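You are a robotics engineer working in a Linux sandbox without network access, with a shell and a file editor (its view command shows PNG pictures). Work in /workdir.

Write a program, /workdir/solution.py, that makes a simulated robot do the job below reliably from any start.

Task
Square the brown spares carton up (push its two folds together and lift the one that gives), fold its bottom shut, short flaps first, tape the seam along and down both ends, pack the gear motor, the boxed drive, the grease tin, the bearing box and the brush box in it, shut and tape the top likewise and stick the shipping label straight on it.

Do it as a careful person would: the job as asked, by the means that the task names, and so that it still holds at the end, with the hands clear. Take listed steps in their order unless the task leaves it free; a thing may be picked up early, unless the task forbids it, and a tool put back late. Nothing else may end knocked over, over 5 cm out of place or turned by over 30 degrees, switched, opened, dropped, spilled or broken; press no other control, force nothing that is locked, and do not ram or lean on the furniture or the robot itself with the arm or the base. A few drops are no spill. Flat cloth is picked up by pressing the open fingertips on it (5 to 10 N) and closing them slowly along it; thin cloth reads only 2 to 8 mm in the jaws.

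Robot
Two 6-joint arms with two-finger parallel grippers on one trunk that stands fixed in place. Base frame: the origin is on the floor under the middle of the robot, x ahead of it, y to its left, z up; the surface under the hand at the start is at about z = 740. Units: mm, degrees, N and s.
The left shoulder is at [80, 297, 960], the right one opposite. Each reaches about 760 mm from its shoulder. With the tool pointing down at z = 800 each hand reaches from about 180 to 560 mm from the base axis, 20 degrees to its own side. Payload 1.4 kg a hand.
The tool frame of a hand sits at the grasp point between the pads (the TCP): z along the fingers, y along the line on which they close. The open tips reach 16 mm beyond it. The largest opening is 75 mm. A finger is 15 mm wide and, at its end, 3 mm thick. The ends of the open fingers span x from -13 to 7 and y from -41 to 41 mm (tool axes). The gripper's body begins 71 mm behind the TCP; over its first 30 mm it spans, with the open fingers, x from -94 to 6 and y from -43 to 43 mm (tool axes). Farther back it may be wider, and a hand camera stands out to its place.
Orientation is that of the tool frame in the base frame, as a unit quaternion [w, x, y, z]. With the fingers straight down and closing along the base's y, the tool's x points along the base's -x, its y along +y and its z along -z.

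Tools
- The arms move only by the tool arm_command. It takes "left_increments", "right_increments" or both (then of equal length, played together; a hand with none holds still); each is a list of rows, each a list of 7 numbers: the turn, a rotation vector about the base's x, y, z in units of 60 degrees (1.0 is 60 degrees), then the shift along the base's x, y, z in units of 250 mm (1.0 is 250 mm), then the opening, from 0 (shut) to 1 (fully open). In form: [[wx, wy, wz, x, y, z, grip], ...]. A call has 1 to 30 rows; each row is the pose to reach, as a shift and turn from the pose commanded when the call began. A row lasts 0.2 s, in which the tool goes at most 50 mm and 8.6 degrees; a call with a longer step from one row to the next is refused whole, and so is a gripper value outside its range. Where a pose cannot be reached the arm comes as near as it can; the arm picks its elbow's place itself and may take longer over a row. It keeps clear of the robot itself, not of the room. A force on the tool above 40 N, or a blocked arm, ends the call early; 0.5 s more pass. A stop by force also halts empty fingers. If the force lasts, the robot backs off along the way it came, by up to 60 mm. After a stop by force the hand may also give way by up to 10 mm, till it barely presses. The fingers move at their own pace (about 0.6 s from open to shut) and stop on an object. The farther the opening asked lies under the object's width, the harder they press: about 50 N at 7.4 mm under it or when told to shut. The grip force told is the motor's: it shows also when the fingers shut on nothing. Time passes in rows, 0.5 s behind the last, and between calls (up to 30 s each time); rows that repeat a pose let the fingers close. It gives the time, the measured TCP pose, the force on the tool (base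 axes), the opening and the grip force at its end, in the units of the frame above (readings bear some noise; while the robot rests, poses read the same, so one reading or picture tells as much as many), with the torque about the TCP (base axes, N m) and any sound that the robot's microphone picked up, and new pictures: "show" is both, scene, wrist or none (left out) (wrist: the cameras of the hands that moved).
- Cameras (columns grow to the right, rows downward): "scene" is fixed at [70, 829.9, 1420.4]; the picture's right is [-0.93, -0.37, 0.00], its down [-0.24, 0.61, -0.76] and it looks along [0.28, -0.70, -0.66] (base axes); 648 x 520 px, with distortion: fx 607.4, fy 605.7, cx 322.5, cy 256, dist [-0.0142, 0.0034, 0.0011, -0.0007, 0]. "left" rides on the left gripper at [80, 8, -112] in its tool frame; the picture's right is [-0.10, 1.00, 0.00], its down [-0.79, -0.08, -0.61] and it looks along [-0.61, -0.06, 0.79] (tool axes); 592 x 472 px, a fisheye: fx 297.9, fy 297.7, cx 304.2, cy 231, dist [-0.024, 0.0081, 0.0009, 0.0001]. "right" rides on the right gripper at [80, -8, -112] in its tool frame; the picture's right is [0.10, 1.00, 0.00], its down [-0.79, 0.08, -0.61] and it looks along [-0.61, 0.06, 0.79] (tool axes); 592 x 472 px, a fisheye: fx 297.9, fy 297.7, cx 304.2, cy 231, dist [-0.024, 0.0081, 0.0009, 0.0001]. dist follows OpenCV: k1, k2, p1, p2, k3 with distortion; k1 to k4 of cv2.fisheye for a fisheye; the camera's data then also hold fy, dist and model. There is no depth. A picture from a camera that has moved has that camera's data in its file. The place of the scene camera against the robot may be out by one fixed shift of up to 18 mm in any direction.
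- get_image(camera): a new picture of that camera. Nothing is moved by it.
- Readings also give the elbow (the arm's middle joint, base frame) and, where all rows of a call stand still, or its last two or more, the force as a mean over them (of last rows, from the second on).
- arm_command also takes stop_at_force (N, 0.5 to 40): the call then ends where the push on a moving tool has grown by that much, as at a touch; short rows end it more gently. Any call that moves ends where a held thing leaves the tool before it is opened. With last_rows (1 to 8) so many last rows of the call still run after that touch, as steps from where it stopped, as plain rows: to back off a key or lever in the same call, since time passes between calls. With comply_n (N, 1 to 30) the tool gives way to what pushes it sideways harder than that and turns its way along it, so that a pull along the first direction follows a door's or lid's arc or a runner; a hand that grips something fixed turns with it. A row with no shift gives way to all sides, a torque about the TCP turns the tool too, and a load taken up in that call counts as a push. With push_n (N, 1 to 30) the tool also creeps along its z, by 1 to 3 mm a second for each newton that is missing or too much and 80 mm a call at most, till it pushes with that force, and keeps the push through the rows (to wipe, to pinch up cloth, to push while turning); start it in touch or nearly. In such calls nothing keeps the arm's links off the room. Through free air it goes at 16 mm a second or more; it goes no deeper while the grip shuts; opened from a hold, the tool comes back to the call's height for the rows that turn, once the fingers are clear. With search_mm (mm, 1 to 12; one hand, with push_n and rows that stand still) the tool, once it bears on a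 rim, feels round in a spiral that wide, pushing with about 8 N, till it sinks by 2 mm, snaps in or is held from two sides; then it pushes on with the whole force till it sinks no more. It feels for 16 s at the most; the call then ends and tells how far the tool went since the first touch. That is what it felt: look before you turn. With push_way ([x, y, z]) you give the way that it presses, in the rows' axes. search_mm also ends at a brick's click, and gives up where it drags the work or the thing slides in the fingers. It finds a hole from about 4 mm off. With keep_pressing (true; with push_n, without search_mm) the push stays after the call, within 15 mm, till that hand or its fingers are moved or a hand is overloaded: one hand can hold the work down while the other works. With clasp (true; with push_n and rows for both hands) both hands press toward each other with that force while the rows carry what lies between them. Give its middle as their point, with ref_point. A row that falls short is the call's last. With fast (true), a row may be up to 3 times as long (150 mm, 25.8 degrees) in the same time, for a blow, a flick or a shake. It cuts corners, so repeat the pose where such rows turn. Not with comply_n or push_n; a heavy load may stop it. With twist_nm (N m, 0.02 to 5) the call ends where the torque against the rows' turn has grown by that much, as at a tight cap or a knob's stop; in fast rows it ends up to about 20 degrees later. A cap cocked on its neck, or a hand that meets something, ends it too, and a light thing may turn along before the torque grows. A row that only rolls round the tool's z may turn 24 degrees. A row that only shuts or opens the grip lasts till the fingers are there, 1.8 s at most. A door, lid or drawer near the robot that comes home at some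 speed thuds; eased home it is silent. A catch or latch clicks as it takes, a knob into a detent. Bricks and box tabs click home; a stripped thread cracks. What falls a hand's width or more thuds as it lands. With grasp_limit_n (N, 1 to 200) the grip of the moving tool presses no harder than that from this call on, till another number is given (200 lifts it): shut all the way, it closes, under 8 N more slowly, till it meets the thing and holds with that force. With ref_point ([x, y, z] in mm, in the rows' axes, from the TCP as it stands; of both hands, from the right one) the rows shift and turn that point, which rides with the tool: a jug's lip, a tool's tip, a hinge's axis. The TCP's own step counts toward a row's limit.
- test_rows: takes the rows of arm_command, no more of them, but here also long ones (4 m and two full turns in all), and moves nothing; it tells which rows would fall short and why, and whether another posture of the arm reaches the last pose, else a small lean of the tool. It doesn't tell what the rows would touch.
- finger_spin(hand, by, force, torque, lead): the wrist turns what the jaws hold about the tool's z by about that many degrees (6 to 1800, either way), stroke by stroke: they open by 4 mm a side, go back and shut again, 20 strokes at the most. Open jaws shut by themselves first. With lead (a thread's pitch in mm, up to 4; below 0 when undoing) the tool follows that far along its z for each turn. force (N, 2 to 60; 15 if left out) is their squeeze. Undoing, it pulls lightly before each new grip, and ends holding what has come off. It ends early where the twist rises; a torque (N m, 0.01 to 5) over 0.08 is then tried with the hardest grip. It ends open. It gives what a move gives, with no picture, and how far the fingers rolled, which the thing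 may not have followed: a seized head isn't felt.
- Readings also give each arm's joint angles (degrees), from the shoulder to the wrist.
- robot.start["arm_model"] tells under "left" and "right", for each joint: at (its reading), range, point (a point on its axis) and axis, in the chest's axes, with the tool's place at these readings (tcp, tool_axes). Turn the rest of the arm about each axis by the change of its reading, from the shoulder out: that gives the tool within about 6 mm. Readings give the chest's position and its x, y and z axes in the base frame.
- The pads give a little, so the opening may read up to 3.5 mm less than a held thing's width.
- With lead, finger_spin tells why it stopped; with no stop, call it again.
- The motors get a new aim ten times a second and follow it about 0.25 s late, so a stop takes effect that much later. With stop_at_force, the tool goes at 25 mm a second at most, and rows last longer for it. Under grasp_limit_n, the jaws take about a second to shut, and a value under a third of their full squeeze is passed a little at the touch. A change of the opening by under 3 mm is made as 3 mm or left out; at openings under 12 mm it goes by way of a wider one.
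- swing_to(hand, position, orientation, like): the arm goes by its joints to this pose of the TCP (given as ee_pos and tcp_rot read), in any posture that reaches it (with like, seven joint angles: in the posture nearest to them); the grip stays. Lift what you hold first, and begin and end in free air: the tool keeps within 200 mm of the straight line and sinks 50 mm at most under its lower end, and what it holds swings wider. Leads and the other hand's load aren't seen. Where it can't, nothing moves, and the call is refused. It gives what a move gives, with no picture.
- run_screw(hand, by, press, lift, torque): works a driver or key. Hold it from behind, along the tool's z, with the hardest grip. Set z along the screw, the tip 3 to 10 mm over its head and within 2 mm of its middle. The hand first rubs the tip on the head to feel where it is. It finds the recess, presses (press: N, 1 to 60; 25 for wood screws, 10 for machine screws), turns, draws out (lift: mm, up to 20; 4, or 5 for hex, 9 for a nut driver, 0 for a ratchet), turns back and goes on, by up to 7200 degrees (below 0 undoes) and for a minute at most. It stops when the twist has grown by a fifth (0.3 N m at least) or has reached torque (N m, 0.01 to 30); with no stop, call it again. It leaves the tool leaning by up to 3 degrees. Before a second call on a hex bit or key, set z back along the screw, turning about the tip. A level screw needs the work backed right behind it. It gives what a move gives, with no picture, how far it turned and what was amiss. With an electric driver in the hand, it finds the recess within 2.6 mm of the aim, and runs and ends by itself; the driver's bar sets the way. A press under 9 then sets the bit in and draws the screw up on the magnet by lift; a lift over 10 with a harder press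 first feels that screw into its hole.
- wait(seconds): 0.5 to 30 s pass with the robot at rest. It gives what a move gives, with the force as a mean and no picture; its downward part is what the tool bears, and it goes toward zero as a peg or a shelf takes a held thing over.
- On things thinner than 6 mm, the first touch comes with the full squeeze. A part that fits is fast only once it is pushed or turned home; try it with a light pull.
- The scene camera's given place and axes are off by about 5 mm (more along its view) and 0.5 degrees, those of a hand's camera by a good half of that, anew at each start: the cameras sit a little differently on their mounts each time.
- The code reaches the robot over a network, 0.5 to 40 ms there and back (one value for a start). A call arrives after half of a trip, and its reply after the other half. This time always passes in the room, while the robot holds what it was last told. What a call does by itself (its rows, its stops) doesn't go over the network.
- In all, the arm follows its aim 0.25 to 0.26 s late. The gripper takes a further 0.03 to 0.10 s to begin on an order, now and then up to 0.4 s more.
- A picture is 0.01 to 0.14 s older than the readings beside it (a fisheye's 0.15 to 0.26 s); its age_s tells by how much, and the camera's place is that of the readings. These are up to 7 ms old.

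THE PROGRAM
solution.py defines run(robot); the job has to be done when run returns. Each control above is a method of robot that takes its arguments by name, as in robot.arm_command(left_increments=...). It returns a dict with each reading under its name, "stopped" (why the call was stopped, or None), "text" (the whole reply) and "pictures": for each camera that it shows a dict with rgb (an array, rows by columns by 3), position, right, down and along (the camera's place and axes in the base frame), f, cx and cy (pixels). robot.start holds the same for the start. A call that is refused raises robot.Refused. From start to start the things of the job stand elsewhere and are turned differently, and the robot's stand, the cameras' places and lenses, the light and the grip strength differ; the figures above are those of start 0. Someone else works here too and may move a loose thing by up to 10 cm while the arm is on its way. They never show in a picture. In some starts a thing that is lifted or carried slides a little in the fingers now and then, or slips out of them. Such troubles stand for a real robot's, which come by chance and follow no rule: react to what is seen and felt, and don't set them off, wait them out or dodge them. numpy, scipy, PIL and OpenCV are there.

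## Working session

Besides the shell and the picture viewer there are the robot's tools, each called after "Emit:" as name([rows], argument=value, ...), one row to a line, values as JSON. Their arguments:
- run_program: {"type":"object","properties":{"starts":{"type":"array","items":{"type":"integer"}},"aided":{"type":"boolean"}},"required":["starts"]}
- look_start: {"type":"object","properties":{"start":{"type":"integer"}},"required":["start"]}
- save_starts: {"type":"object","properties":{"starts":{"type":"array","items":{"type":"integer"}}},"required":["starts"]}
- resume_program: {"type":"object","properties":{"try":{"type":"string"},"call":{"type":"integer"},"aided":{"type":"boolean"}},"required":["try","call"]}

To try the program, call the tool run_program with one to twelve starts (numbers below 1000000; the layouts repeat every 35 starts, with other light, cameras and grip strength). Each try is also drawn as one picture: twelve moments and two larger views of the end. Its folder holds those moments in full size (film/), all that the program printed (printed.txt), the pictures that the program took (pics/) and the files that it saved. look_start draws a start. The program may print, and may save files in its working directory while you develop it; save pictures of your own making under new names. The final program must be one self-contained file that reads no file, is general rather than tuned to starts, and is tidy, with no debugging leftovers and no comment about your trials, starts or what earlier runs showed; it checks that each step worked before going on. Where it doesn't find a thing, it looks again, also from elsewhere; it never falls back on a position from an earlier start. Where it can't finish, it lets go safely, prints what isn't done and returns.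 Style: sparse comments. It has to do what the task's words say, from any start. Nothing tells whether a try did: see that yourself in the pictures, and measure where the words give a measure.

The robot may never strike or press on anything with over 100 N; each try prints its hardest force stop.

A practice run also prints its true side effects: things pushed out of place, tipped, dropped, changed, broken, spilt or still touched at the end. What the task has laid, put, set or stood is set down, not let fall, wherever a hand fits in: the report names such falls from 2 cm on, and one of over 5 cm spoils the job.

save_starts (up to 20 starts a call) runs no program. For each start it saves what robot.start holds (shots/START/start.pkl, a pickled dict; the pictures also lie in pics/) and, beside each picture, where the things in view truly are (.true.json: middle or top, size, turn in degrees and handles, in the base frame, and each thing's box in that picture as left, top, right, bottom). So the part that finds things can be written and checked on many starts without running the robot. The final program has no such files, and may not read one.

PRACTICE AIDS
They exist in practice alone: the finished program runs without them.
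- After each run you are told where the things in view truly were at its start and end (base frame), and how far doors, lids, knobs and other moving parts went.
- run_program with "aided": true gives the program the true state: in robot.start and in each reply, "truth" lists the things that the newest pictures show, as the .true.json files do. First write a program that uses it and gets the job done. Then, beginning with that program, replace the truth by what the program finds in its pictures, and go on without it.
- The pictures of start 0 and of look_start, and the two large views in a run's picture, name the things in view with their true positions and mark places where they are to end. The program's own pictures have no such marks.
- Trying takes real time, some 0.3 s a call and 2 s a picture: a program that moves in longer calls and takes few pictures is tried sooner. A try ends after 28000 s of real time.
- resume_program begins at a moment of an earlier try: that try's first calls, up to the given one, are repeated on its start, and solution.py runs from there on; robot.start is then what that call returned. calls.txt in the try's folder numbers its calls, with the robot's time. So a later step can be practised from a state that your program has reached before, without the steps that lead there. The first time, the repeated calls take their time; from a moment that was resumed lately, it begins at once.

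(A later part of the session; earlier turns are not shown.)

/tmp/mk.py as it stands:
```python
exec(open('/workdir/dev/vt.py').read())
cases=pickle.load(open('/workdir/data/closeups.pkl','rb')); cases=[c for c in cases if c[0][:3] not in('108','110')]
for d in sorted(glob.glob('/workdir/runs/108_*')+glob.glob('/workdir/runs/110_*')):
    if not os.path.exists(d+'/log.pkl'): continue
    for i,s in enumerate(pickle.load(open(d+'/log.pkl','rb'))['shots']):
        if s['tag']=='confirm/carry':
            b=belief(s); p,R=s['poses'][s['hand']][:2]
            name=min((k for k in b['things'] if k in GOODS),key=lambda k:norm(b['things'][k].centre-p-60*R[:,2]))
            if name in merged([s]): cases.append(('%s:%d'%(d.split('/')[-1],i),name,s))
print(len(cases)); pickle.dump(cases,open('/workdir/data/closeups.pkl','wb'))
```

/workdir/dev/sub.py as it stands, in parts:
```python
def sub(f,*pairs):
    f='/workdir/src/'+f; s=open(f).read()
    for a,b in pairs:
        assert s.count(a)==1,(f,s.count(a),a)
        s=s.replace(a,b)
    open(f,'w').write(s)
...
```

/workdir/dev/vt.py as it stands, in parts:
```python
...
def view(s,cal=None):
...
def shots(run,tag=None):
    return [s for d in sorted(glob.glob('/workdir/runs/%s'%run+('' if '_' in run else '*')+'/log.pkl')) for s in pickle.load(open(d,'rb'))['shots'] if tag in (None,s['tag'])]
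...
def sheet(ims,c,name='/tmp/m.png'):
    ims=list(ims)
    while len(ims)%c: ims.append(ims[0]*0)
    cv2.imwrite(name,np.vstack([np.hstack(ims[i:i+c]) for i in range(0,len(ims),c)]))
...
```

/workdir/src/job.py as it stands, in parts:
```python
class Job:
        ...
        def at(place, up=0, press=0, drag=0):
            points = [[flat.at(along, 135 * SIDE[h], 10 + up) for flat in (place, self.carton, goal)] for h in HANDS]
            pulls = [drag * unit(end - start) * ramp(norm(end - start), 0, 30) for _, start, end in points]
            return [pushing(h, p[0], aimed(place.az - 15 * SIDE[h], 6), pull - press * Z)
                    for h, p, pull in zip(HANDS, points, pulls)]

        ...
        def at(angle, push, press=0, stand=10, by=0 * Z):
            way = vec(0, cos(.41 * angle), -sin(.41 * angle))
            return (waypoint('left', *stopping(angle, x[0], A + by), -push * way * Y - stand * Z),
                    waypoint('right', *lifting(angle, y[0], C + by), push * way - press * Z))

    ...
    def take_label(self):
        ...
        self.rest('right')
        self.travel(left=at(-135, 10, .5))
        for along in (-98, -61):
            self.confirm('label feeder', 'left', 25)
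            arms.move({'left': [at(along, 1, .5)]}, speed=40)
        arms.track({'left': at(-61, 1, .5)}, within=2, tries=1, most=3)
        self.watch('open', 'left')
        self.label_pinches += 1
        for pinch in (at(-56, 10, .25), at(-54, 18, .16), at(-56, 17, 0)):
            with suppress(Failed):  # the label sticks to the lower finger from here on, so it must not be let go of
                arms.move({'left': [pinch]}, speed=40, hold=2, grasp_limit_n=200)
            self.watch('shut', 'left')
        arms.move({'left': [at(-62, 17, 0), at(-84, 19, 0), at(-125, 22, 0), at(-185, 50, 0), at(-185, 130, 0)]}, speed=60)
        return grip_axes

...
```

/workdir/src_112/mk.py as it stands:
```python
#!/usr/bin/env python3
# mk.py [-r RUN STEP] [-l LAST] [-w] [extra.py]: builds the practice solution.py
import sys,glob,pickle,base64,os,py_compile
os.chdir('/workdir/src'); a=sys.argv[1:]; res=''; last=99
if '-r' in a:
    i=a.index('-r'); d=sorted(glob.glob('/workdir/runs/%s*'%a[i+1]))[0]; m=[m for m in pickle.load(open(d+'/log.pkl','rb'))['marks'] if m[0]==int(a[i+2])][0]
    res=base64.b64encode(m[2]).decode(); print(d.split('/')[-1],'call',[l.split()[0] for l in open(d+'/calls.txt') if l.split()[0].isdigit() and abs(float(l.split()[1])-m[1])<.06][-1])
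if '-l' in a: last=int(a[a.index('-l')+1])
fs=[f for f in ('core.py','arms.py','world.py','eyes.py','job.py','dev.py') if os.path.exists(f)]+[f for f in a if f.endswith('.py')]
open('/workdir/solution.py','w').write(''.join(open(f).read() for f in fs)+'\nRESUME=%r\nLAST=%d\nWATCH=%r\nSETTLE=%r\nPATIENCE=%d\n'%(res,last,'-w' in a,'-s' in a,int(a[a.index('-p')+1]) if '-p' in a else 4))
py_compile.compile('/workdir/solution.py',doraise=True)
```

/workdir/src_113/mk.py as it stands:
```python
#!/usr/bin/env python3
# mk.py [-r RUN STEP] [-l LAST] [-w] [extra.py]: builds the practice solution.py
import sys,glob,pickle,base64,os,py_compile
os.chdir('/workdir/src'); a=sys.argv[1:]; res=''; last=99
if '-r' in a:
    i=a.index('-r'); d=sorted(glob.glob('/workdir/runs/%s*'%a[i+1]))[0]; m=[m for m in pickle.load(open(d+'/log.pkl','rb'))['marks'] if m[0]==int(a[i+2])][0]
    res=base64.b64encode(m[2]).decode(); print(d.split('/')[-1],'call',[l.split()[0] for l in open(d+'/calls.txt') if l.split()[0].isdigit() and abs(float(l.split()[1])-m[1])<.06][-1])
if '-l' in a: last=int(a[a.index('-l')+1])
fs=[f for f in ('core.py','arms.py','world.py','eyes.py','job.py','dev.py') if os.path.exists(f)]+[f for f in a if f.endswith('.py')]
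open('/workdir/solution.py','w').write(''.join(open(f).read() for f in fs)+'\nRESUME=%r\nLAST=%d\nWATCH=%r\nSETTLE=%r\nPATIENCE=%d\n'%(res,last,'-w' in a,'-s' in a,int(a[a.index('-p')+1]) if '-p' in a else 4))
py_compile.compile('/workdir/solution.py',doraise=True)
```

Emit:
resume_program(try="114_start75", call=403, aided=true)

```text
start 75: the program ran to its end; ended at 882 s after 25 calls; force stops 0; side effects: none; picture: runs/121_start75/film.png
truly, at the start (base frame, mm): brown spares carton middle [385.0, 80.0, 742.0], turned -90.0 degrees; gear motor middle [311.0, -405.0, 760.0], turned -94.0 degrees; brown spares carton inside top [340.0, 80.0, 823.0], turned -90.0 degrees; boxed drive middle [587.0, 87.0, 756.0], turned -173.0 degrees; grease tin middle [374.0, -472.0, 760.0], turned 178.0 degrees; bearing box middle [252.0, 440.0, 754.0], turned -60.0 degrees; brush box middle [502.0, 400.0, 751.0], turned -91.0 degrees; shipping label middle [505.0, 295.0, 815.0], turned -90.0 degrees; red tape gun middle [409.0, -296.0, 769.0], turned 10.0 degrees; brown spares carton right wall middle [385.0, -115.0, 745.0], turned to 2.0 degrees (shut 90.0, open 0.0); label feeder middle [531.0, 295.0, 777.0], turned -90.0 degrees; brown spares carton right bottom flap middle [298.0, -115.0, 745.0], turned to -0.0 degrees (shut 90.0, open 0.0); brown spares carton back wall middle [385.0, -80.0, 751.0], turned to 178.0 degrees (shut 90.0, open 0.0); brown spares carton back bottom flap middle [294.0, -80.0, 751.0], turned to 0.0 degrees (shut 90.0, open 0.0)
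truly, at the end (base frame, mm): brown spares carton middle [437.0, 74.0, 792.0], turned -27.0 degrees; shipping label middle [416.0, 30.0, 845.0], turned -116.0 degrees; brown spares carton left top flap middle [333.0, 35.0, 839.0], turned to 90.0 degrees (shut 90.0, open 0.0); brown spares carton back top flap middle [383.0, -37.0, 843.0], turned to 90.2 degrees (shut 90.0, open 0.0); brown spares carton left wall middle [297.0, 53.0, 792.0], turned to 89.7 degrees (shut 90.0, open 0.0); brown spares carton front top flap middle [419.0, 37.0, 843.0], turned to 90.3 degrees (shut 90.0, open 0.0); brown spares carton right top flap middle [469.0, -34.0, 839.0], turned to 90.0 degrees (shut 90.0, open 0.0); brown spares carton back wall middle [364.0, -73.0, 792.0], turned to 90.3 degrees (shut 90.0, open 0.0); brown spares carton right wall middle [505.0, -52.0, 792.0], turned to 89.7 degrees (shut 90.0, open 0.0); label feeder middle [530.0, 295.0, 777.0], turned -90.0 degrees
truly, parts that move: brown spares carton right wall turns from 90 (shut) to 0 (open) degrees: 2 at the start, 2 to 89.7 on the way, 89.7 at the end; brown spares carton right bottom flap turns from 90 (shut) to 0 (open) degrees: -0 at the start, -0 to -0 on the way, -0 at the end; brown spares carton back wall turns from 90 (shut) to 0 (open) degrees: 178 at the start, 90.3 to 178 on the way, 90.3 at the end; brown spares carton back bottom flap turns from 90 (shut) to 0 (open) degrees: 0 at the start, 0 to 0 on the way, 0 at the end; brown spares carton back top flap turns from 90 (shut) to 0 (open) degrees: 90.3 at the start, 90.2 to 90.3 on the way, 90.2 at the end; brown spares carton left top flap turns from 90 (shut) to 0 (open) degrees: 90 at the start, 90 to 90 on the way, 90 at the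 end; brown spares carton front top flap turns from 90 (shut) to 0 (open) degrees: 90.3 at the start, 90.3 to 90.3 on the way, 90.3 at the end; brown spares carton right top flap turns from 90 (shut) to 0 (open) degrees: 90 at the start, 90 to 90 on the way, 90 at the end
```

```bash
cd /workdir; head -50 runs/121_start75/log.txt | cut -c1-220; python3 - <<'EOF'
exec(open('/workdir/dev/vt.py').read())
ims=[]
for r in ('120_start78','121_start75'):
    S=[s for s in shots(r) if s['hand']=='left'][2:7]
    ims+=[cv2.resize(view(s).shot['rgb'][70:300,190:420,::-1].copy(),None,fx=1.6,fy=1.6,interpolation=cv2.INTER_CUBIC) for s in S]
sheet(ims,5)
EOF
```

```text
[20] stick the label on t=846
  take_label l [42.  1.] 12
  spot moved [8. 4.] 0 labe(-1,7,0)
  spot moved [ 1. -3.] -1 labe(1,4,-1)
  ~ open c[441.  39. 795.] az-31 tip169 lean-11 w[89.7] bt=90 ft=90 lt=90 rt=90 l[-1.  0.  1.] r[ 0.  2. -1.]
  ~ shut c[441.  39. 795.] az-31 tip169 lean-11 w[89.7] bt=90 ft=90 lt=90 rt=90 l[-6.  1. -7.] r[ 0.  2. -1.]
  ~ shut c[441.  39. 795.] az-31 tip169 lean-11 w[89.7] bt=90 ft=90 lt=90 rt=90 l[-3.  1. -5.] r[ 0.  2. -1.]
  ~ shut c[441.  39. 795.] az-31 tip169 lean-11 w[89.7] bt=90 ft=90 lt=90 rt=90 l[-2.  0. -3.] r[ 0.  2. -1.]
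    fit carton 0.86;  seen moved [ 0. -5.] 0 cart(3,-2,-1) sh0 [90. 92. 90. 98.] | c[401.   0. 792.] az-27 tip180 lean0 w[89.7] bt=90 ft=90 lt=90 rt=90
    label [ 17.4  35.5 189. ] -0.3115997985133703 [883.0, 976.0]
    fit carton 0.88;  seen moved [-1.  5.] 0 cart(3,3,-1) sh0 [ 98. 102.  84.  94.] | c[401.   1. 792.] az-27 tip180 lean-0 w[89.7] bt=90 ft=90 lt=90 rt=90
    label [  0.4  33.2 105. ] 0.6292224159395303 [844.0, 845.0]
offsets [-0.3  0.1  0.4 -0.3 -0.3 -1.9 -0.8 -1.1 -1.8] [-1.5 -0.1  0.1  1.5 -0.8  1.   2.4  0.  -0.8]
wall {'arm_command': 41, 'get_image': 8} cpu 4
```

View /tmp/m.png

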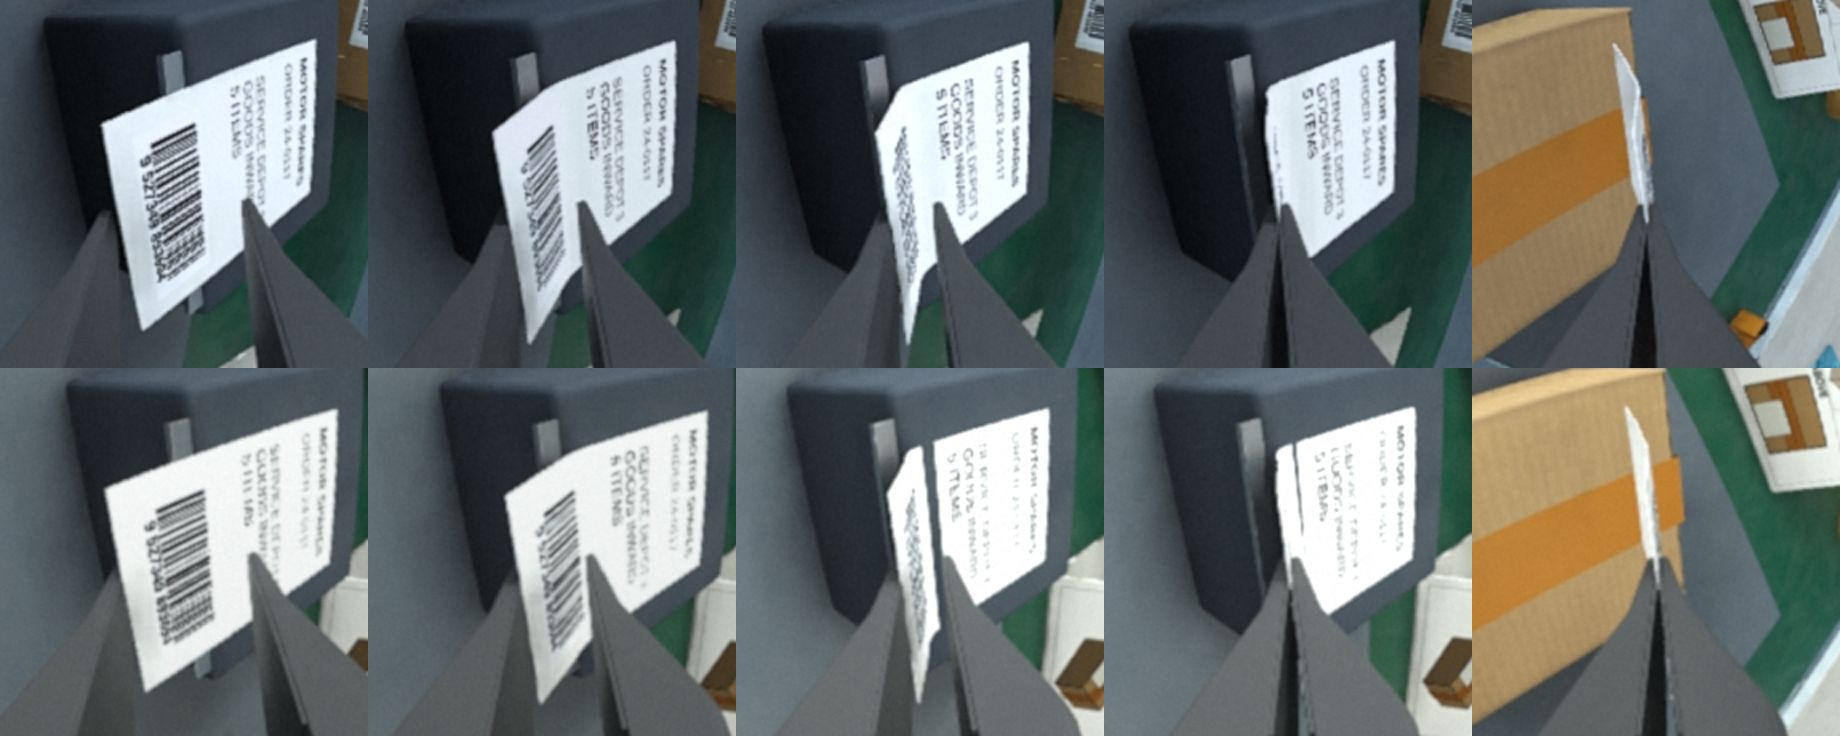

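```bash
cd /workdir/src; cat > /tmp/e.py <<'EOF'
exec(open('/workdir/dev/sub.py').read())
sub('job.py', ("at(-54, 18, .16), at(-56, 17, 0)):", "at(-55, 19, .16), at(-57, 19, 0)):"),
   ("[at(-62, 17, 0), at(-84, 19, 0), at(-125, 22, 0)", "[at(-84, 19, 0), at(-125, 22, 0)"))
EOF
python3 /tmp/e.py; ./mk.py -r 112_start50 20 -l 22 -w -p 0
```

```text
112_start50 call 442
```

Emit:
resume_program(try="112_start50", call=442, aided=true)

```text
start 50: the program ran to its end; ended at 930 s after 43 calls; force stops 0; side effects: none; picture: runs/122_start50/film.png
truly, at the start (base frame, mm): brown spares carton middle [407.0, 61.0, 742.0], turned -74.0 degrees; gear motor middle [325.0, -432.0, 760.0], turned 97.0 degrees; brown spares carton inside top [364.0, 49.0, 823.0], turned -74.0 degrees; boxed drive middle [335.0, 272.0, 756.0], turned 136.0 degrees; grease tin middle [549.0, -444.0, 760.0], turned 41.0 degrees; bearing box middle [424.0, 396.0, 754.0], turned -97.0 degrees; brush box middle [462.0, 249.0, 751.0], turned -53.0 degrees; shipping label middle [617.0, 294.0, 815.0], turned -104.0 degrees; brown spares carton left bottom flap middle [313.0, 71.0, 748.0], turned to 0.0 degrees (shut 90.0, open 0.0); brown spares carton left wall middle [397.0, 95.0, 748.0], turned to 2.0 degrees (shut 90.0, open 0.0); brown spares carton front bottom flap middle [319.0, 36.0, 742.0], turned to 0.0 degrees (shut 90.0, open 0.0); brown spares carton left top flap middle [481.0, 119.0, 748.0], turned to 0.0 degrees (shut 90.0, open 0.0); red tape gun middle [469.0, -275.0, 769.0], turned 20.0 degrees; brown spares carton front top flap middle [495.0, 86.0, 742.0], turned to 0.0 degrees (shut 90.0, open 0.0); brown spares carton right bottom flap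 middle [377.0, -150.0, 745.0], turned to -0.0 degrees (shut 90.0, open 0.0); brown spares carton back bottom flap middle [363.0, -118.0, 751.0], turned to 0.0 degrees (shut 90.0, open 0.0)
truly, at the end (base frame, mm): brown spares carton middle [443.0, 64.0, 792.0], turned -27.0 degrees; shipping label middle [424.0, 20.0, 845.0], turned -117.0 degrees; brown spares carton left top flap middle [338.0, 26.0, 839.0], turned to 90.0 degrees (shut 90.0, open 0.0); brown spares carton back top flap middle [388.0, -46.0, 843.0], turned to 90.2 degrees (shut 90.0, open 0.0); brown spares carton front top flap middle [424.0, 28.0, 843.0], turned to 90.3 degrees (shut 90.0, open 0.0); brown spares carton left wall middle [302.0, 44.0, 792.0], turned to 89.6 degrees (shut 90.0, open 0.0); brown spares carton right top flap middle [474.0, -44.0, 839.0], turned to 90.0 degrees (shut 90.0, open 0.0); brown spares carton back wall middle [369.0, -82.0, 792.0], turned to 90.4 degrees (shut 90.0, open 0.0); brown spares carton right wall middle [510.0, -63.0, 792.0], turned to 89.6 degrees (shut 90.0, open 0.0)
truly, parts that move: brown spares carton left bottom flap turns from 90 (shut) to 0 (open) degrees: 0 at the start, 0 to 142.5 on the way, 89.7 at the end; brown spares carton left wall turns from 90 (shut) to 0 (open) degrees: 2 at the start, 2 to 135 on the way, 89.6 at the end; brown spares carton front bottom flap turns from 90 (shut) to 0 (open) degrees: 0 at the start, -6 to 90.3 on the way, 90 at the end; brown spares carton left top flap turns from 90 (shut) to 0 (open) degrees: 0 at the start, -73.9 to 128.8 on the way, 90 at the end; brown spares carton front top flap turns from 90 (shut) to 0 (open) degrees: 0 at the start, -2.5 to 90.3 on the way, 90.3 at the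 end; brown spares carton right bottom flap turns from 90 (shut) to 0 (open) degrees: -0 at the start, -0 to 141.8 on the way, 89.7 at the end; brown spares carton back bottom flap turns from 90 (shut) to 0 (open) degrees: 0 at the start, -4.7 to 90.3 on the way, 90 at the end; brown spares carton back wall turns from 90 (shut) to 0 (open) degrees: 178 at the start, 45 to 178 on the way, 90.4 at the end
```

```bash
cd /workdir; head -50 runs/122_start50/log.txt | cut -c1-220; python3 - <<'EOF'
exec(open('/workdir/dev/vt.py').read())
ims=[]
for r in ('122_start50',):
    S=[s for s in shots(r) if s['hand']=='left']
    ims+=[cv2.resize(view(s).shot['rgb'][70:300,190:420,::-1].copy(),None,fx=1.6,fy=1.6,interpolation=cv2.INTER_CUBIC) for s in S]
sheet(ims,5)
EOF
```

```text
[20] stick the label on t=852
  take_label l [48. -0.] 20
  spot moved [-4. 18.] 3 labe(-15,13,1)
  spot moved [  5. -13.] -2 labe(-10,0,-1)
  ~ open c[404.  -9. 792.] az-26 tip180 lean-0 w[] bt=90 fb=90 ft=90 lb=89 lt=90 rb=89 l[-0. -1.  2.] r[ 1.  0. -0.]
  ~ shut c[404.  -9. 792.] az-26 tip180 lean-0 w[] bt=90 fb=90 ft=90 lb=89 lt=90 rb=89 l[-2.  0. -5.] r[ 1.  0. -0.]
  ~ shut c[442.  27. 794.] az-32 tip176 lean-4 w[] bt=90 fb=90 ft=90 lt=90 rb=89 l[-2. -0. -5.] r[ 1.  0. -0.]
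  ~ shut c[442.  27. 794.] az-32 tip176 lean-4 w[] bt=90 fb=90 ft=90 lt=90 rb=89 l[-0.  0. -5.] r[ 1.  0. -0.]
    fit carton 0.63;  seen moved [ 3. -1.] 0 cart(-6,-4,0) sh-0 [90. 84. 85. 83.] | c[404.  -9. 792.] az-26 tip180 lean-0 w[89.6] bt=90 fb=90 ft=90 lb=89 lt=90
    label [ 16.3  30.6 188. ] -0.6474679727470196 [884.0, 973.0]
    fit carton 0.86;  seen moved [-0.  1.] 0 cart(-6,-3,-1) sh1 [84. 84. 84. 85.] | c[404.  -9. 792.] az-26 tip180 lean-0 w[89.6] bb=90 bt=90 fb=90 ft=90 lb=89 lt=90 rt=90
    label [  2.7  34.1 105. ] 0.05714918512410705 [844.0, 846.0]
[21] rub the label down t=889
    fit carton 0.90;  seen moved [2. 3.] -1 cart(-7,-1,-2) sh1 [89. 98. 85. 88.] | c[406.  -9. 792.] az-27 tip180 lean0 w[89.6] bb=90 bt=90 ft=90 lb=89 lt=90 rt=90
    label [  2.8  34.1 105. ] 0.02076271952237363 [844.0, 845.0]
offsets [-0.1 -0.3  1.   1.1  0.6  0.3  0.3  1.4 -1.3] [ 0.3 -0.   0.9  2.1  3.5 -1.5  0.6  0.6 -0.4]
wall {'arm_command': 90, 'get_image': 9} cpu 7
```

View /tmp/m.png

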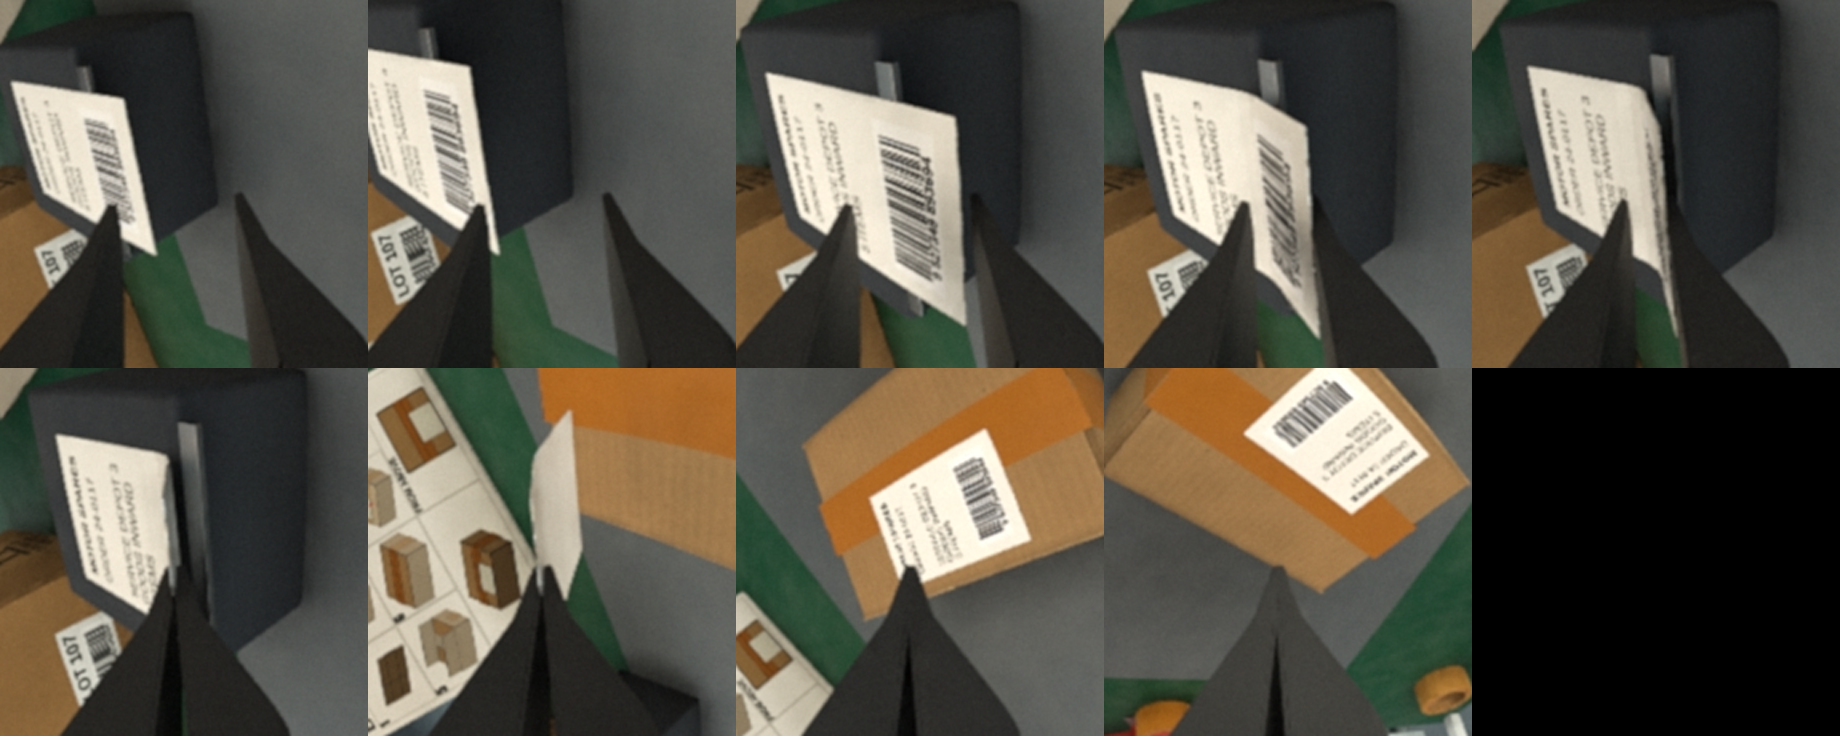

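```bash
cd /workdir/src; python3 ../dev/wrapl.py w; sed -n '/def spot/,/def confirm(/p' job.py; sed -n '/def take_label/,/def rub_label/p' job.py; ./mkfinal.py; grep -n -i "truth\|note(\|watch\|open(" ../solution.py; cat final.py; rm -rf /workdir/src_123; cp -r /workdir/src /workdir/src_123; df -h /workdir | tail -1
```

```text
    def spot(self, name, views, within=130, fallen=False):
        """Updates the place of a loose thing, as the hand that looks at it has to go by it. Tells whether it was seen."""
        old = self.things[name]
        shapes = [old, old.rolled()] if fallen and 'box' in name else [old]
        fits = [find(views, shape.put(old.centre, old.az), self.others(name), norm(GRID - old.centre) < within, True)
                for shape in shapes]
        fit = max(filter(None, fits), key=lambda fit: fit.value + .05 * (fit is fits[0]), default=None)
        if fit and name == 'label feeder' and fit.support()[1] < .7:  # a label that lies elsewhere fits in part
            return False
        if fit:
            new, centre = fit.thing, fit.thing.centre - fit.errors[:, 3:].mean(0)
            self.things[name] = new.put(centre, old.az + wrap(new.az - old.az, new.period), centre[2])
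        return bool(fit)

    def confirm(self, name, hand, within, needed=True):
    def take_label(self):
        """Pinches the end that sticks out of the feeder, with one finger above and one below, and draws the label off."""
        arms, c, feeder = self.arms, self.carton, self.things['label feeder']

        def poses(x):
            points = np.stack([feeder.at(-58, 0, 75), feeder.at(-185, 0, 125),
                               c.at(-37, LABEL_ASIDE, 120), c.at(-90, LABEL_ASIDE, 190)])
            return tipped(points, aimed(vec(feeder.az, feeder.az, c.az, c.az), x[:, :1], 90 * np.sign(x[:, 1:])))[:2]

        lean, side = self.best('left', poses, (42, -1), (52, 1), 45, ['label feeder', 'carton'],
                               lambda x: .2 * np.abs(x[:, 0] - 48) - x[:, 1])[0]
        grip_axes, deeper = aimed(0, lean, 90 * np.sign(side)), 4 * (self.label_pinches % 3)  # deeper after a miss

        def at(along, up, grip):
            feeder = self.things['label feeder']
            R = rot(Z, feeder.az) @ grip_axes
            return tipped(feeder.at(along, 0, 75 + up) + deeper * R[:, 2], R, grip)

        self.rest('right')
        self.travel(left=at(-135, 10, .5))
        for along in (-98, -61):
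            self.confirm('label feeder', 'left', 25)
            arms.move({'left': [at(along, 1, .5)]}, speed=40)
        arms.track({'left': at(-61, 1, .5)}, within=2, tries=1, most=3)
        self.watch('open', 'left')
        self.label_pinches += 1
        for pinch in (at(-56, 10, .25), at(-55, 19, .16), at(-57, 19, 0)):
            with suppress(Failed):  # the label sticks to the lower finger from here on, so it must not be let go of
                arms.move({'left': [pinch]}, speed=40, hold=2, grasp_limit_n=200)
            self.watch('shut', 'left')
        arms.move({'left': [at(-84, 19, 0), at(-125, 22, 0), at(-185, 50, 0), at(-185, 130, 0)]}, speed=60)
        return grip_axes

    def stick_label(self):
        """Sets the hanging label's far end on the carton, and lowers the rest about that end."""
        arms, grip_axes = self.arms, self.take_label()

        def at(slope, grip=0, back=0, up=0):
            c = self.carton
            point = c.lid(40 - 76 * cos(slope) - back, LABEL_ASIDE, 12 + 76 * sin(slope) + up)
            return tipped(point, rot(Z, c.az) @ grip_axes, grip)

        self.travel(left=at(56, up=45), loads={'left': np.array([(x, 0, z, 22) for x in (-20, 20) for z in (40, 90)])})
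        self.update_carton(self.views('left'))
        arms.move({'left': [at(56, up=15)]}, speed=50)
        arms.track({'left': at(56, up=12)}, within=1.5, tries=2, most=3)
        arms.move({'left': [at(slope) for slope in (56, 45, 30, 15, 0)]}, speed=30)
        arms.grip('left', .2)
        arms.move({'left': [at(0, .2, 15, 4), at(0, .2, 45, 20), at(0, .2, 55, 70)]}, speed=35)
        self.see_carton()

    def rub_label(self):
unused globals set()
tape unused set() missing {'speed'}
unused attrs set()
2046 lines; longest 130 ; over 140: 0


def run(robot):
    job = Job(robot)
    job.go_through(job.steps())
    if 'tape gun' in job.things:
        job.go_through(job.tidying())
/dev/vda        252G  9.8G   72G  13% /
```

Emit:
run_program(starts=[82,83,84,85,86,87,88,89,90,91,92,93], aided=false)

```text
start 82: the program ran to its end; ended at 969 s after 470 calls; force stops 0; side effects: none; picture: runs/123_start82/film.png
truly, at the start (base frame, mm): brown spares carton middle [521.0, 67.0, 742.0], turned -100.0 degrees; gear motor middle [627.0, -464.0, 760.0], turned -111.0 degrees; brown spares carton inside top [477.0, 75.0, 823.0], turned -100.0 degrees; boxed drive middle [474.0, 256.0, 756.0], turned -61.0 degrees; grease tin middle [448.0, -432.0, 760.0], turned -71.0 degrees; bearing box middle [381.0, 302.0, 754.0], turned -34.0 degrees; brush box middle [472.0, 411.0, 751.0], turned 165.0 degrees; shipping label middle [615.0, 346.0, 815.0], turned -89.0 degrees; red tape gun middle [509.0, -296.0, 769.0], turned 10.0 degrees; brown spares carton right bottom flap middle [402.0, -110.0, 745.0], turned to -0.0 degrees (shut 90.0, open 0.0); brown spares carton right wall middle [488.0, -125.0, 745.0], turned to 2.0 degrees (shut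 90.0, open 0.0); brown spares carton back bottom flap middle [404.0, -75.0, 751.0], turned to 0.0 degrees (shut 90.0, open 0.0); label feeder middle [641.0, 346.0, 777.0], turned -89.0 degrees
truly, at the end (base frame, mm): brown spares carton middle [435.0, 63.0, 792.0], turned -28.0 degrees; shipping label middle [414.0, 19.0, 845.0], turned -118.0 degrees; brown spares carton back top flap middle [376.0, -45.0, 843.0], turned to 90.2 degrees (shut 90.0, open 0.0); brown spares carton left top flap middle [329.0, 27.0, 839.0], turned to 90.0 degrees (shut 90.0, open 0.0); brown spares carton back wall middle [357.0, -81.0, 792.0], turned to 90.0 degrees (shut 90.0, open 0.0); brown spares carton left wall middle [293.0, 46.0, 792.0], turned to 90.0 degrees (shut 90.0, open 0.0); brown spares carton front top flap middle [415.0, 27.0, 843.0], turned to 90.3 degrees (shut 90.0, open 0.0); brown spares carton right top flap middle [463.0, -45.0, 839.0], turned to 90.0 degrees (shut 90.0, open 0.0); red tape gun middle [513.0, -295.0, 769.0], turned 11.0 degrees; brown spares carton right wall middle [498.0, -65.0, 792.0], turned to 90.0 degrees (shut 90.0, open 0.0); label feeder middle [641.0, 346.0, 777.0], turned -89.0 degrees
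truly, parts that move: brown spares carton right bottom flap turns from 90 (shut) to 0 (open) degrees: -0 at the start, -0 to 144.7 on the way, 89.7 at the end; brown spares carton right wall turns from 90 (shut) to 0 (open) degrees: 2 at the start, 2 to 91.9 on the way, 90 at the end; brown spares carton back bottom flap turns from 90 (shut) to 0 (open) degrees: 0 at the start, -4 to 90.3 on the way, 90 at the end; brown spares carton left bottom flap turns from 90 (shut) to 0 (open) degrees: 0 at the start, 0 to 142.4 on the way, 89.7 at the end; brown spares carton front bottom flap turns from 90 (shut) to 0 (open) degrees: 0 at the start, -4.3 to 90.3 on the way, 90 at the end; brown spares carton back wall turns from 90 (shut) to 0 (open) degrees: 178 at the start, 45 to 178 on the way, 90 at the end; brown spares carton left wall turns from 90 (shut) to 0 (open) degrees: 2 at the start, 2 to 135 on the way, 90 at the end; brown spares carton back top flap turns from 90 (shut) to 0 (open) degrees: 0 at the start, -7.5 to 90.3 on the way, 90.2 at the end

start 83: the program ran to its end; ended at 354 s after 197 calls; force stops 0; side effects: none; picture: runs/123_start83/film.png
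truly, at the start (base frame, mm): brown spares carton middle [435.0, 30.0, 742.0], turned -90.0 degrees; gear motor middle [345.0, -478.0, 760.0], turned -80.0 degrees; brown spares carton inside top [390.0, 30.0, 823.0], turned -90.0 degrees; boxed drive middle [335.0, 216.0, 756.0], turned -87.0 degrees; grease tin middle [563.0, -484.0, 760.0], turned 57.0 degrees; bearing box middle [395.0, 381.0, 754.0], turned 145.0 degrees; brush box middle [440.0, 295.0, 751.0], turned 152.0 degrees; shipping label middle [555.0, 245.0, 815.0], turned -90.0 degrees; red tape gun middle [459.0, -346.0, 769.0], turned 10.0 degrees; brown spares carton right bottom flap middle [348.0, -165.0, 745.0], turned to -0.0 degrees (shut 90.0, open 0.0); brown spares carton back bottom flap middle [344.0, -130.0, 751.0], turned to 0.0 degrees (shut 90.0, open 0.0); brown spares carton right wall middle [435.0, -165.0, 745.0], turned to 2.0 degrees (shut 90.0, open 0.0); brown spares carton back wall middle [435.0, -130.0, 751.0], turned to 178.0 degrees (shut 90.0, open 0.0); brown spares carton back top flap middle [526.0, -130.0, 751.0], turned to 0.0 degrees (shut 90.0, open 0.0)
truly, at the end (base frame, mm): brown spares carton middle [403.0, -69.0, 871.0], turned -18.0 degrees; gear motor middle [345.0, -478.0, 760.0], turned -80.0 degrees; boxed drive middle [335.0, 216.0, 756.0], turned -87.0 degrees; grease tin middle [563.0, -484.0, 760.0], turned 57.0 degrees; bearing box middle [395.0, 381.0, 754.0], turned 145.0 degrees; brush box middle [440.0, 295.0, 751.0], turned 152.0 degrees; shipping label middle [555.0, 245.0, 815.0], turned -90.0 degrees; brown spares carton front bottom flap middle [403.0, -68.0, 963.0], turned to 1.4 degrees (shut 90.0, open 0.0); brown spares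 carton left bottom flap middle [346.0, 29.0, 959.0], turned to 1.3 degrees (shut 90.0, open 0.0); brown spares carton left wall middle [346.0, 30.0, 871.0], turned to 66.3 degrees (shut 90.0, open 0.0); red tape gun middle [463.0, -345.0, 769.0], turned 11.0 degrees; brown spares carton back bottom flap middle [510.0, 55.0, 963.0], turned to -0.1 degrees (shut 90.0, open 0.0); brown spares carton front top flap middle [403.0, -68.0, 780.0], turned to 0.2 degrees (shut 90.0, open 0.0); brown spares carton back wall middle [510.0, 55.0, 871.0], turned to 113.7 degrees (shut 90.0, open 0.0); brown spares carton left top flap middle [346.0, 30.0, 784.0], turned to 0.0 degrees (shut 90.0, open 0.0); brown spares carton right bottom flap middle [566.0, -43.0, 959.0], turned to 1.2 degrees (shut 90.0, open 0.0)
truly, parts that move: brown spares carton right bottom flap turns from 90 (shut) to 0 (open) degrees: -0 at the start, -0 to 2.5 on the way, 1.2 at the end; brown spares carton back bottom flap turns from 90 (shut) to 0 (open) degrees: 0 at the start, -5.3 to 1.8 on the way, -0.1 at the end; brown spares carton right wall turns from 90 (shut) to 0 (open) degrees: 2 at the start, 2 to 135 on the way, 66.3 at the end; brown spares carton back wall turns from 90 (shut) to 0 (open) degrees: 178 at the start, 45 to 178 on the way, 113.7 at the end; brown spares carton back top flap turns from 90 (shut) to 0 (open) degrees: 0 at the start, 0 to 0.8 on the way, 0.8 at the end; brown spares carton left bottom flap turns from 90 (shut) to 0 (open) degrees: 0 at the start, 0 to 2.9 on the way, 1.3 at the end; brown spares carton front bottom flap turns from 90 (shut) to 0 (open) degrees: 0 at the start, -0.8 to 1.4 on the way, 1.4 at the end; brown spares carton left wall turns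 from 90 (shut) to 0 (open) degrees: 2 at the start, 2 to 135 on the way, 66.3 at the end
Stopped, since the carton is not as it should be. Not done: fold the short bottom flaps; start a long bottom flap; fold the long bottom flaps; tape the bottom; lay the carton down; set the carton upright; spread the short flaps; pack the gear motor; pack the boxed drive; pack the grease tin; pack the bearing box; pack the brush box; fold the short top flaps; start a long top flap; fold the long top flaps; tape the top; stick the label on; rub the label down.

start 84: the program ran to its end; ended at 935 s after 446 calls; force stops 0; side effects: none; picture: runs/123_start84/film.png
truly, at the start (base frame, mm): brown spares carton middle [496.0, 77.0, 742.0], turned -76.0 degrees; gear motor middle [456.0, -458.0, 760.0], turned 71.0 degrees; brown spares carton inside top [452.0, 67.0, 823.0], turned -76.0 degrees; boxed drive middle [471.0, 452.0, 756.0], turned -70.0 degrees; grease tin middle [556.0, -458.0, 760.0], turned 124.0 degrees; bearing box middle [394.0, 270.0, 754.0], turned 76.0 degrees; brush box middle [450.0, 348.0, 751.0], turned -126.0 degrees; shipping label middle [665.0, 236.0, 815.0], turned -76.0 degrees; brown spares carton left bottom flap middle [402.0, 91.0, 748.0], turned to 0.0 degrees (shut 90.0, open 0.0); brown spares carton front bottom flap middle [407.0, 56.0, 742.0], turned to 0.0 degrees (shut 90.0, open 0.0); brown spares carton left wall middle [487.0, 111.0, 748.0], turned to 2.0 degrees (shut 90.0, open 0.0); brown spares carton left top flap middle [572.0, 132.0, 748.0], turned to 0.0 degrees (shut 90.0, open 0.0); brown spares carton front top flap middle [584.0, 99.0, 742.0], turned to 0.0 degrees (shut 90.0, open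 0.0); red tape gun middle [508.0, -289.0, 769.0], turned 17.0 degrees; brown spares carton back bottom flap middle [445.0, -100.0, 751.0], turned to 0.0 degrees (shut 90.0, open 0.0); brown spares carton back wall middle [533.0, -78.0, 751.0], turned to 178.0 degrees (shut 90.0, open 0.0)
truly, at the end (base frame, mm): brown spares carton middle [429.0, 75.0, 792.0], turned -26.0 degrees; shipping label middle [410.0, 26.0, 845.0], turned -118.0 degrees; brown spares carton left top flap middle [325.0, 35.0, 839.0], turned to 90.0 degrees (shut 90.0, open 0.0); brown spares carton back top flap middle [374.0, -35.0, 843.0], turned to 90.2 degrees (shut 90.0, open 0.0); brown spares carton back wall middle [356.0, -72.0, 792.0], turned to 90.0 degrees (shut 90.0, open 0.0); brown spares carton front top flap middle [411.0, 38.0, 843.0], turned to 90.3 degrees (shut 90.0, open 0.0); brown spares carton left wall middle [288.0, 54.0, 792.0], turned to 90.0 degrees (shut 90.0, open 0.0); brown spares carton right top flap middle [461.0, -32.0, 839.0], turned to 90.0 degrees (shut 90.0, open 0.0); red tape gun middle [517.0, -291.0, 769.0], turned 18.0 degrees; brown spares carton right wall middle [497.0, -51.0, 792.0], turned to 90.0 degrees (shut 90.0, open 0.0)
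truly, parts that move: brown spares carton left bottom flap turns from 90 (shut) to 0 (open) degrees: 0 at the start, 0 to 145.3 on the way, 89.7 at the end; brown spares carton front bottom flap turns from 90 (shut) to 0 (open) degrees: 0 at the start, -2.2 to 90.3 on the way, 90 at the end; brown spares carton left wall turns from 90 (shut) to 0 (open) degrees: 2 at the start, 2 to 135 on the way, 90 at the end; brown spares carton left top flap turns from 90 (shut) to 0 (open) degrees: 0 at the start, -73.5 to 129 on the way, 90 at the end; brown spares carton front top flap turns from 90 (shut) to 0 (open) degrees: 0 at the start, -2.2 to 90.3 on the way, 90.3 at the end; brown spares carton back bottom flap turns from 90 (shut) to 0 (open) degrees: 0 at the start, -2.2 to 90.3 on the way, 90 at the end; brown spares carton back wall turns from 90 (shut) to 0 (open) degrees: 178 at the start, 45 to 178 on the way, 90 at the end; brown spares carton right bottom flap turns from 90 (shut) to 0 (open) degrees: -0 at the start, -0.1 to 141.9 on the way, 89.7 at the end

start 85: the program ran to its end; ended at 992 s after 492 calls; force stops 0; side effects: none; picture: runs/123_start85/film.png
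truly, at the start (base frame, mm): brown spares carton middle [407.0, 61.0, 742.0], turned -74.0 degrees; gear motor middle [325.0, -431.0, 760.0], turned 97.0 degrees; brown spares carton inside top [364.0, 49.0, 823.0], turned -74.0 degrees; boxed drive middle [335.0, 272.0, 756.0], turned 136.0 degrees; grease tin middle [549.0, -444.0, 760.0], turned 41.0 degrees; bearing box middle [424.0, 396.0, 754.0], turned -97.0 degrees; brush box middle [462.0, 249.0, 751.0], turned -53.0 degrees; shipping label middle [617.0, 294.0, 815.0], turned -104.0 degrees; brown spares carton back bottom flap middle [363.0, -118.0, 751.0], turned to 0.0 degrees (shut 90.0, open 0.0); brown spares carton front bottom flap middle [319.0, 36.0, 742.0], turned to 0.0 degrees (shut 90.0, open 0.0); brown spares carton right bottom flap middle [377.0, -150.0, 745.0], turned to -0.0 degrees (shut 90.0, open 0.0); brown spares carton left bottom flap middle [313.0, 71.0, 748.0], turned to 0.0 degrees (shut 90.0, open 0.0); brown spares carton back wall middle [451.0, -92.0, 751.0], turned to 178.0 degrees (shut 90.0, open 0.0); brown spares carton left wall middle [397.0, 95.0, 748.0], turned to 2.0 degrees (shut 90.0, open 0.0); brown spares carton back top flap middle [539.0, -67.0, 751.0], turned to 0.0 degrees (shut 90.0, open 0.0); brown spares carton front top flap middle [495.0, 86.0, 742.0], turned to 0.0 degrees (shut 90.0, open 0.0)
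truly, at the end (base frame, mm): brown spares carton middle [451.0, 77.0, 792.0], turned -29.0 degrees; shipping label middle [431.0, 31.0, 845.0], turned -119.0 degrees; brown spares carton left top flap middle [346.0, 42.0, 839.0], turned to 90.0 degrees (shut 90.0, open 0.0); red tape gun middle [468.0, -276.0, 769.0], turned 21.0 degrees; brown spares carton back top flap middle [393.0, -31.0, 843.0], turned to 90.2 degrees (shut 90.0, open 0.0); brown spares carton left wall middle [310.0, 62.0, 792.0], turned to 89.7 degrees (shut 90.0, open 0.0); brown spares carton back wall middle [373.0, -67.0, 792.0], turned to 90.3 degrees (shut 90.0, open 0.0); brown spares carton front top flap middle [432.0, 41.0, 843.0], turned to 90.3 degrees (shut 90.0, open 0.0); brown spares carton right top flap middle [479.0, -32.0, 839.0], turned to 90.0 degrees (shut 90.0, open 0.0); brown spares carton right wall middle [514.0, -51.0, 792.0], turned to 89.7 degrees (shut 90.0, open 0.0); label feeder middle [642.0, 288.0, 777.0], turned -105.0 degrees
truly, parts that move: brown spares carton back bottom flap turns from 90 (shut) to 0 (open) degrees: 0 at the start, -3.2 to 90.3 on the way, 90 at the end; brown spares carton front bottom flap turns from 90 (shut) to 0 (open) degrees: 0 at the start, -7 to 90.3 on the way, 90 at the end; brown spares carton right bottom flap turns from 90 (shut) to 0 (open) degrees: -0 at the start, -0 to 142.4 on the way, 89.7 at the end; brown spares carton left bottom flap turns from 90 (shut) to 0 (open) degrees: 0 at the start, 0 to 147.9 on the way, 89.7 at the end; brown spares carton back wall turns from 90 (shut) to 0 (open) degrees: 178 at the start, 45 to 178 on the way, 90.3 at the end; brown spares carton left wall turns from 90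 (shut) to 0 (open) degrees: 2 at the start, 2 to 135 on the way, 89.7 at the end; brown spares carton back top flap turns from 90 (shut) to 0 (open) degrees: 0 at the start, -6.2 to 90.3 on the way, 90.2 at the end; brown spares carton front top flap turns from 90 (shut) to 0 (open) degrees: 0 at the start, -0.5 to 90.3 on the way, 90.3 at the end

start 86: the program ran to its end; ended at 975 s after 472 calls; force stops 0; side effects: none; picture: runs/123_start86/film.png
truly, at the start (base frame, mm): gear motor middle [392.0, -408.0, 760.0], turned -58.0 degrees; brown spares carton inside top [390.0, 130.0, 823.0], turned -90.0 degrees; boxed drive middle [354.0, 391.0, 756.0], turned 95.0 degrees; grease tin middle [510.0, -429.0, 760.0], turned -61.0 degrees; bearing box middle [428.0, 328.0, 754.0], turned 93.0 degrees; brush box middle [653.0, 195.0, 751.0], turned -176.0 degrees; shipping label middle [555.0, 345.0, 815.0], turned -90.0 degrees; brown spares carton left bottom flap middle [348.0, 165.0, 748.0], turned to 0.0 degrees (shut 90.0, open 0.0); brown spares carton left wall middle [435.0, 165.0, 748.0], turned to 2.0 degrees (shut 90.0, open 0.0); brown spares carton front bottom flap middle [344.0, 130.0, 742.0], turned to 0.0 degrees (shut 90.0, open 0.0); brown spares carton left top flap middle [522.0, 165.0, 748.0], turned to 0.0 degrees (shut 90.0, open 0.0); brown spares carton front top flap middle [526.0, 130.0, 742.0], turned to 0.0 degrees (shut 90.0, open 0.0); label feeder middle [581.0, 345.0, 777.0], turned -90.0 degrees; red tape gun middle [459.0, -246.0, 769.0], turned 10.0 degrees; brown spares carton back bottom flap middle [344.0, -30.0, 751.0], turned to 0.0 degrees (shut 90.0, open 0.0); brown spares carton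 back wall middle [435.0, -30.0, 751.0], turned to 178.0 degrees (shut 90.0, open 0.0)
truly, at the end (base frame, mm): brown spares carton middle [430.0, 70.0, 792.0], turned -28.0 degrees; shipping label middle [406.0, 23.0, 845.0], turned -118.0 degrees; brown spares carton left top flap middle [323.0, 34.0, 839.0], turned to 90.0 degrees (shut 90.0, open 0.0); brown spares carton back top flap middle [371.0, -38.0, 843.0], turned to 90.2 degrees (shut 90.0, open 0.0); brown spares carton back wall middle [352.0, -74.0, 792.0], turned to 89.8 degrees (shut 90.0, open 0.0); brown spares carton left wall middle [287.0, 53.0, 792.0], turned to 90.2 degrees (shut 90.0, open 0.0); brown spares carton front top flap middle [410.0, 34.0, 843.0], turned to 90.3 degrees (shut 90.0, open 0.0); red tape gun middle [469.0, -241.0, 769.0], turned 10.0 degrees; brown spares carton right top flap middle [458.0, -37.0, 839.0], turned to 90.0 degrees (shut 90.0, open 0.0); label feeder middle [581.0, 345.0, 777.0], turned -90.0 degrees
truly, parts that move: brown spares carton left bottom flap turns from 90 (shut) to 0 (open) degrees: 0 at the start, 0 to 142.7 on the way, 89.7 at the end; brown spares carton left wall turns from 90 (shut) to 0 (open) degrees: 2 at the start, 2 to 135 on the way, 90.2 at the end; brown spares carton front bottom flap turns from 90 (shut) to 0 (open) degrees: 0 at the start, -2.3 to 90.3 on the way, 90 at the end; brown spares carton left top flap turns from 90 (shut) to 0 (open) degrees: 0 at the start, -73.4 to 125.1 on the way, 90 at the end; brown spares carton front top flap turns from 90 (shut) to 0 (open) degrees: 0 at the start, -0.6 to 90.3 on the way, 90.3 at the end; brown spares carton back bottom flap turns from 90 (shut) to 0 (open)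 degrees: 0 at the start, -2.4 to 90.3 on the way, 90 at the end; brown spares carton back wall turns from 90 (shut) to 0 (open) degrees: 178 at the start, 45 to 178 on the way, 89.8 at the end; brown spares carton right bottom flap turns from 90 (shut) to 0 (open) degrees: -0 at the start, -0 to 140.7 on the way, 89.7 at the end

start 87: the program ran to its end; ended at 968 s after 467 calls; force stops 0; side effects: none; picture: runs/123_start87/film.png
truly, at the start (base frame, mm): brown spares carton middle [385.0, 130.0, 742.0], turned -90.0 degrees; gear motor middle [291.0, -410.0, 760.0], turned -160.0 degrees; brown spares carton inside top [340.0, 130.0, 823.0], turned -90.0 degrees; boxed drive middle [247.0, 332.0, 756.0], turned -85.0 degrees; grease tin middle [505.0, -374.0, 760.0], turned 90.0 degrees; bearing box middle [337.0, 423.0, 754.0], turned -114.0 degrees; brush box middle [382.0, 298.0, 751.0], turned 50.0 degrees; shipping label middle [505.0, 345.0, 815.0], turned -90.0 degrees; brown spares carton left bottom flap middle [298.0, 165.0, 748.0], turned to 0.0 degrees (shut 90.0, open 0.0); brown spares carton left wall middle [385.0, 165.0, 748.0], turned to 2.0 degrees (shut 90.0, open 0.0); red tape gun middle [409.0, -246.0, 769.0], turned 10.0 degrees; brown spares carton front bottom flap middle [294.0, 130.0, 742.0], turned to 0.0 degrees (shut 90.0, open 0.0); brown spares carton left top flap middle [472.0, 165.0, 748.0], turned to 0.0 degrees (shut 90.0, open 0.0); label feeder middle [531.0, 345.0, 777.0], turned -90.0 degrees; brown spares carton front top flap middle [476.0, 130.0, 742.0], turned to 0.0 degrees (shut 90.0, open 0.0); brown spares carton back bottom flap middle [294.0, -30.0, 751.0], turned to 0.0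 degrees (shut 90.0, open 0.0)
truly, at the end (base frame, mm): brown spares carton middle [440.0, 51.0, 792.0], turned -28.0 degrees; shipping label middle [417.0, 10.0, 845.0], turned -117.0 degrees; red tape gun middle [419.0, -242.0, 769.0], turned 10.0 degrees; brown spares carton back top flap middle [382.0, -58.0, 843.0], turned to 90.2 degrees (shut 90.0, open 0.0); brown spares carton back wall middle [363.0, -94.0, 792.0], turned to 89.8 degrees (shut 90.0, open 0.0); brown spares carton left top flap middle [334.0, 14.0, 839.0], turned to 90.0 degrees (shut 90.0, open 0.0); brown spares carton left wall middle [298.0, 33.0, 792.0], turned to 90.2 degrees (shut 90.0, open 0.0); brown spares carton front top flap middle [421.0, 15.0, 843.0], turned to 90.3 degrees (shut 90.0, open 0.0); label feeder middle [531.0, 345.0, 777.0], turned -90.0 degrees; brown spares carton right top flap middle [469.0, -57.0, 839.0], turned to 90.0 degrees (shut 90.0, open 0.0)
truly, parts that move: brown spares carton left bottom flap turns from 90 (shut) to 0 (open) degrees: 0 at the start, 0 to 142.8 on the way, 89.7 at the end; brown spares carton left wall turns from 90 (shut) to 0 (open) degrees: 2 at the start, 2 to 135 on the way, 90.2 at the end; brown spares carton front bottom flap turns from 90 (shut) to 0 (open) degrees: 0 at the start, -2.3 to 90.3 on the way, 90 at the end; brown spares carton left top flap turns from 90 (shut) to 0 (open) degrees: 0 at the start, -74.3 to 128.3 on the way, 90 at the end; brown spares carton front top flap turns from 90 (shut) to 0 (open) degrees: 0 at the start, -1.5 to 90.3 on the way, 90.3 at the end; brown spares carton back bottom flap turns from 90 (shut) to 0 (open) degrees: 0 at the start, -2.5 to 90.3 on the way, 90 at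 the end; brown spares carton right bottom flap turns from 90 (shut) to 0 (open) degrees: -0 at the start, -0 to 141.3 on the way, 89.7 at the end; brown spares carton right wall turns from 90 (shut) to 0 (open) degrees: 2 at the start, 2 to 91.9 on the way, 90.2 at the end

start 88: the program ran to its end; ended at 995 s after 477 calls; force stops 0; side effects: none; picture: runs/123_start88/film.png
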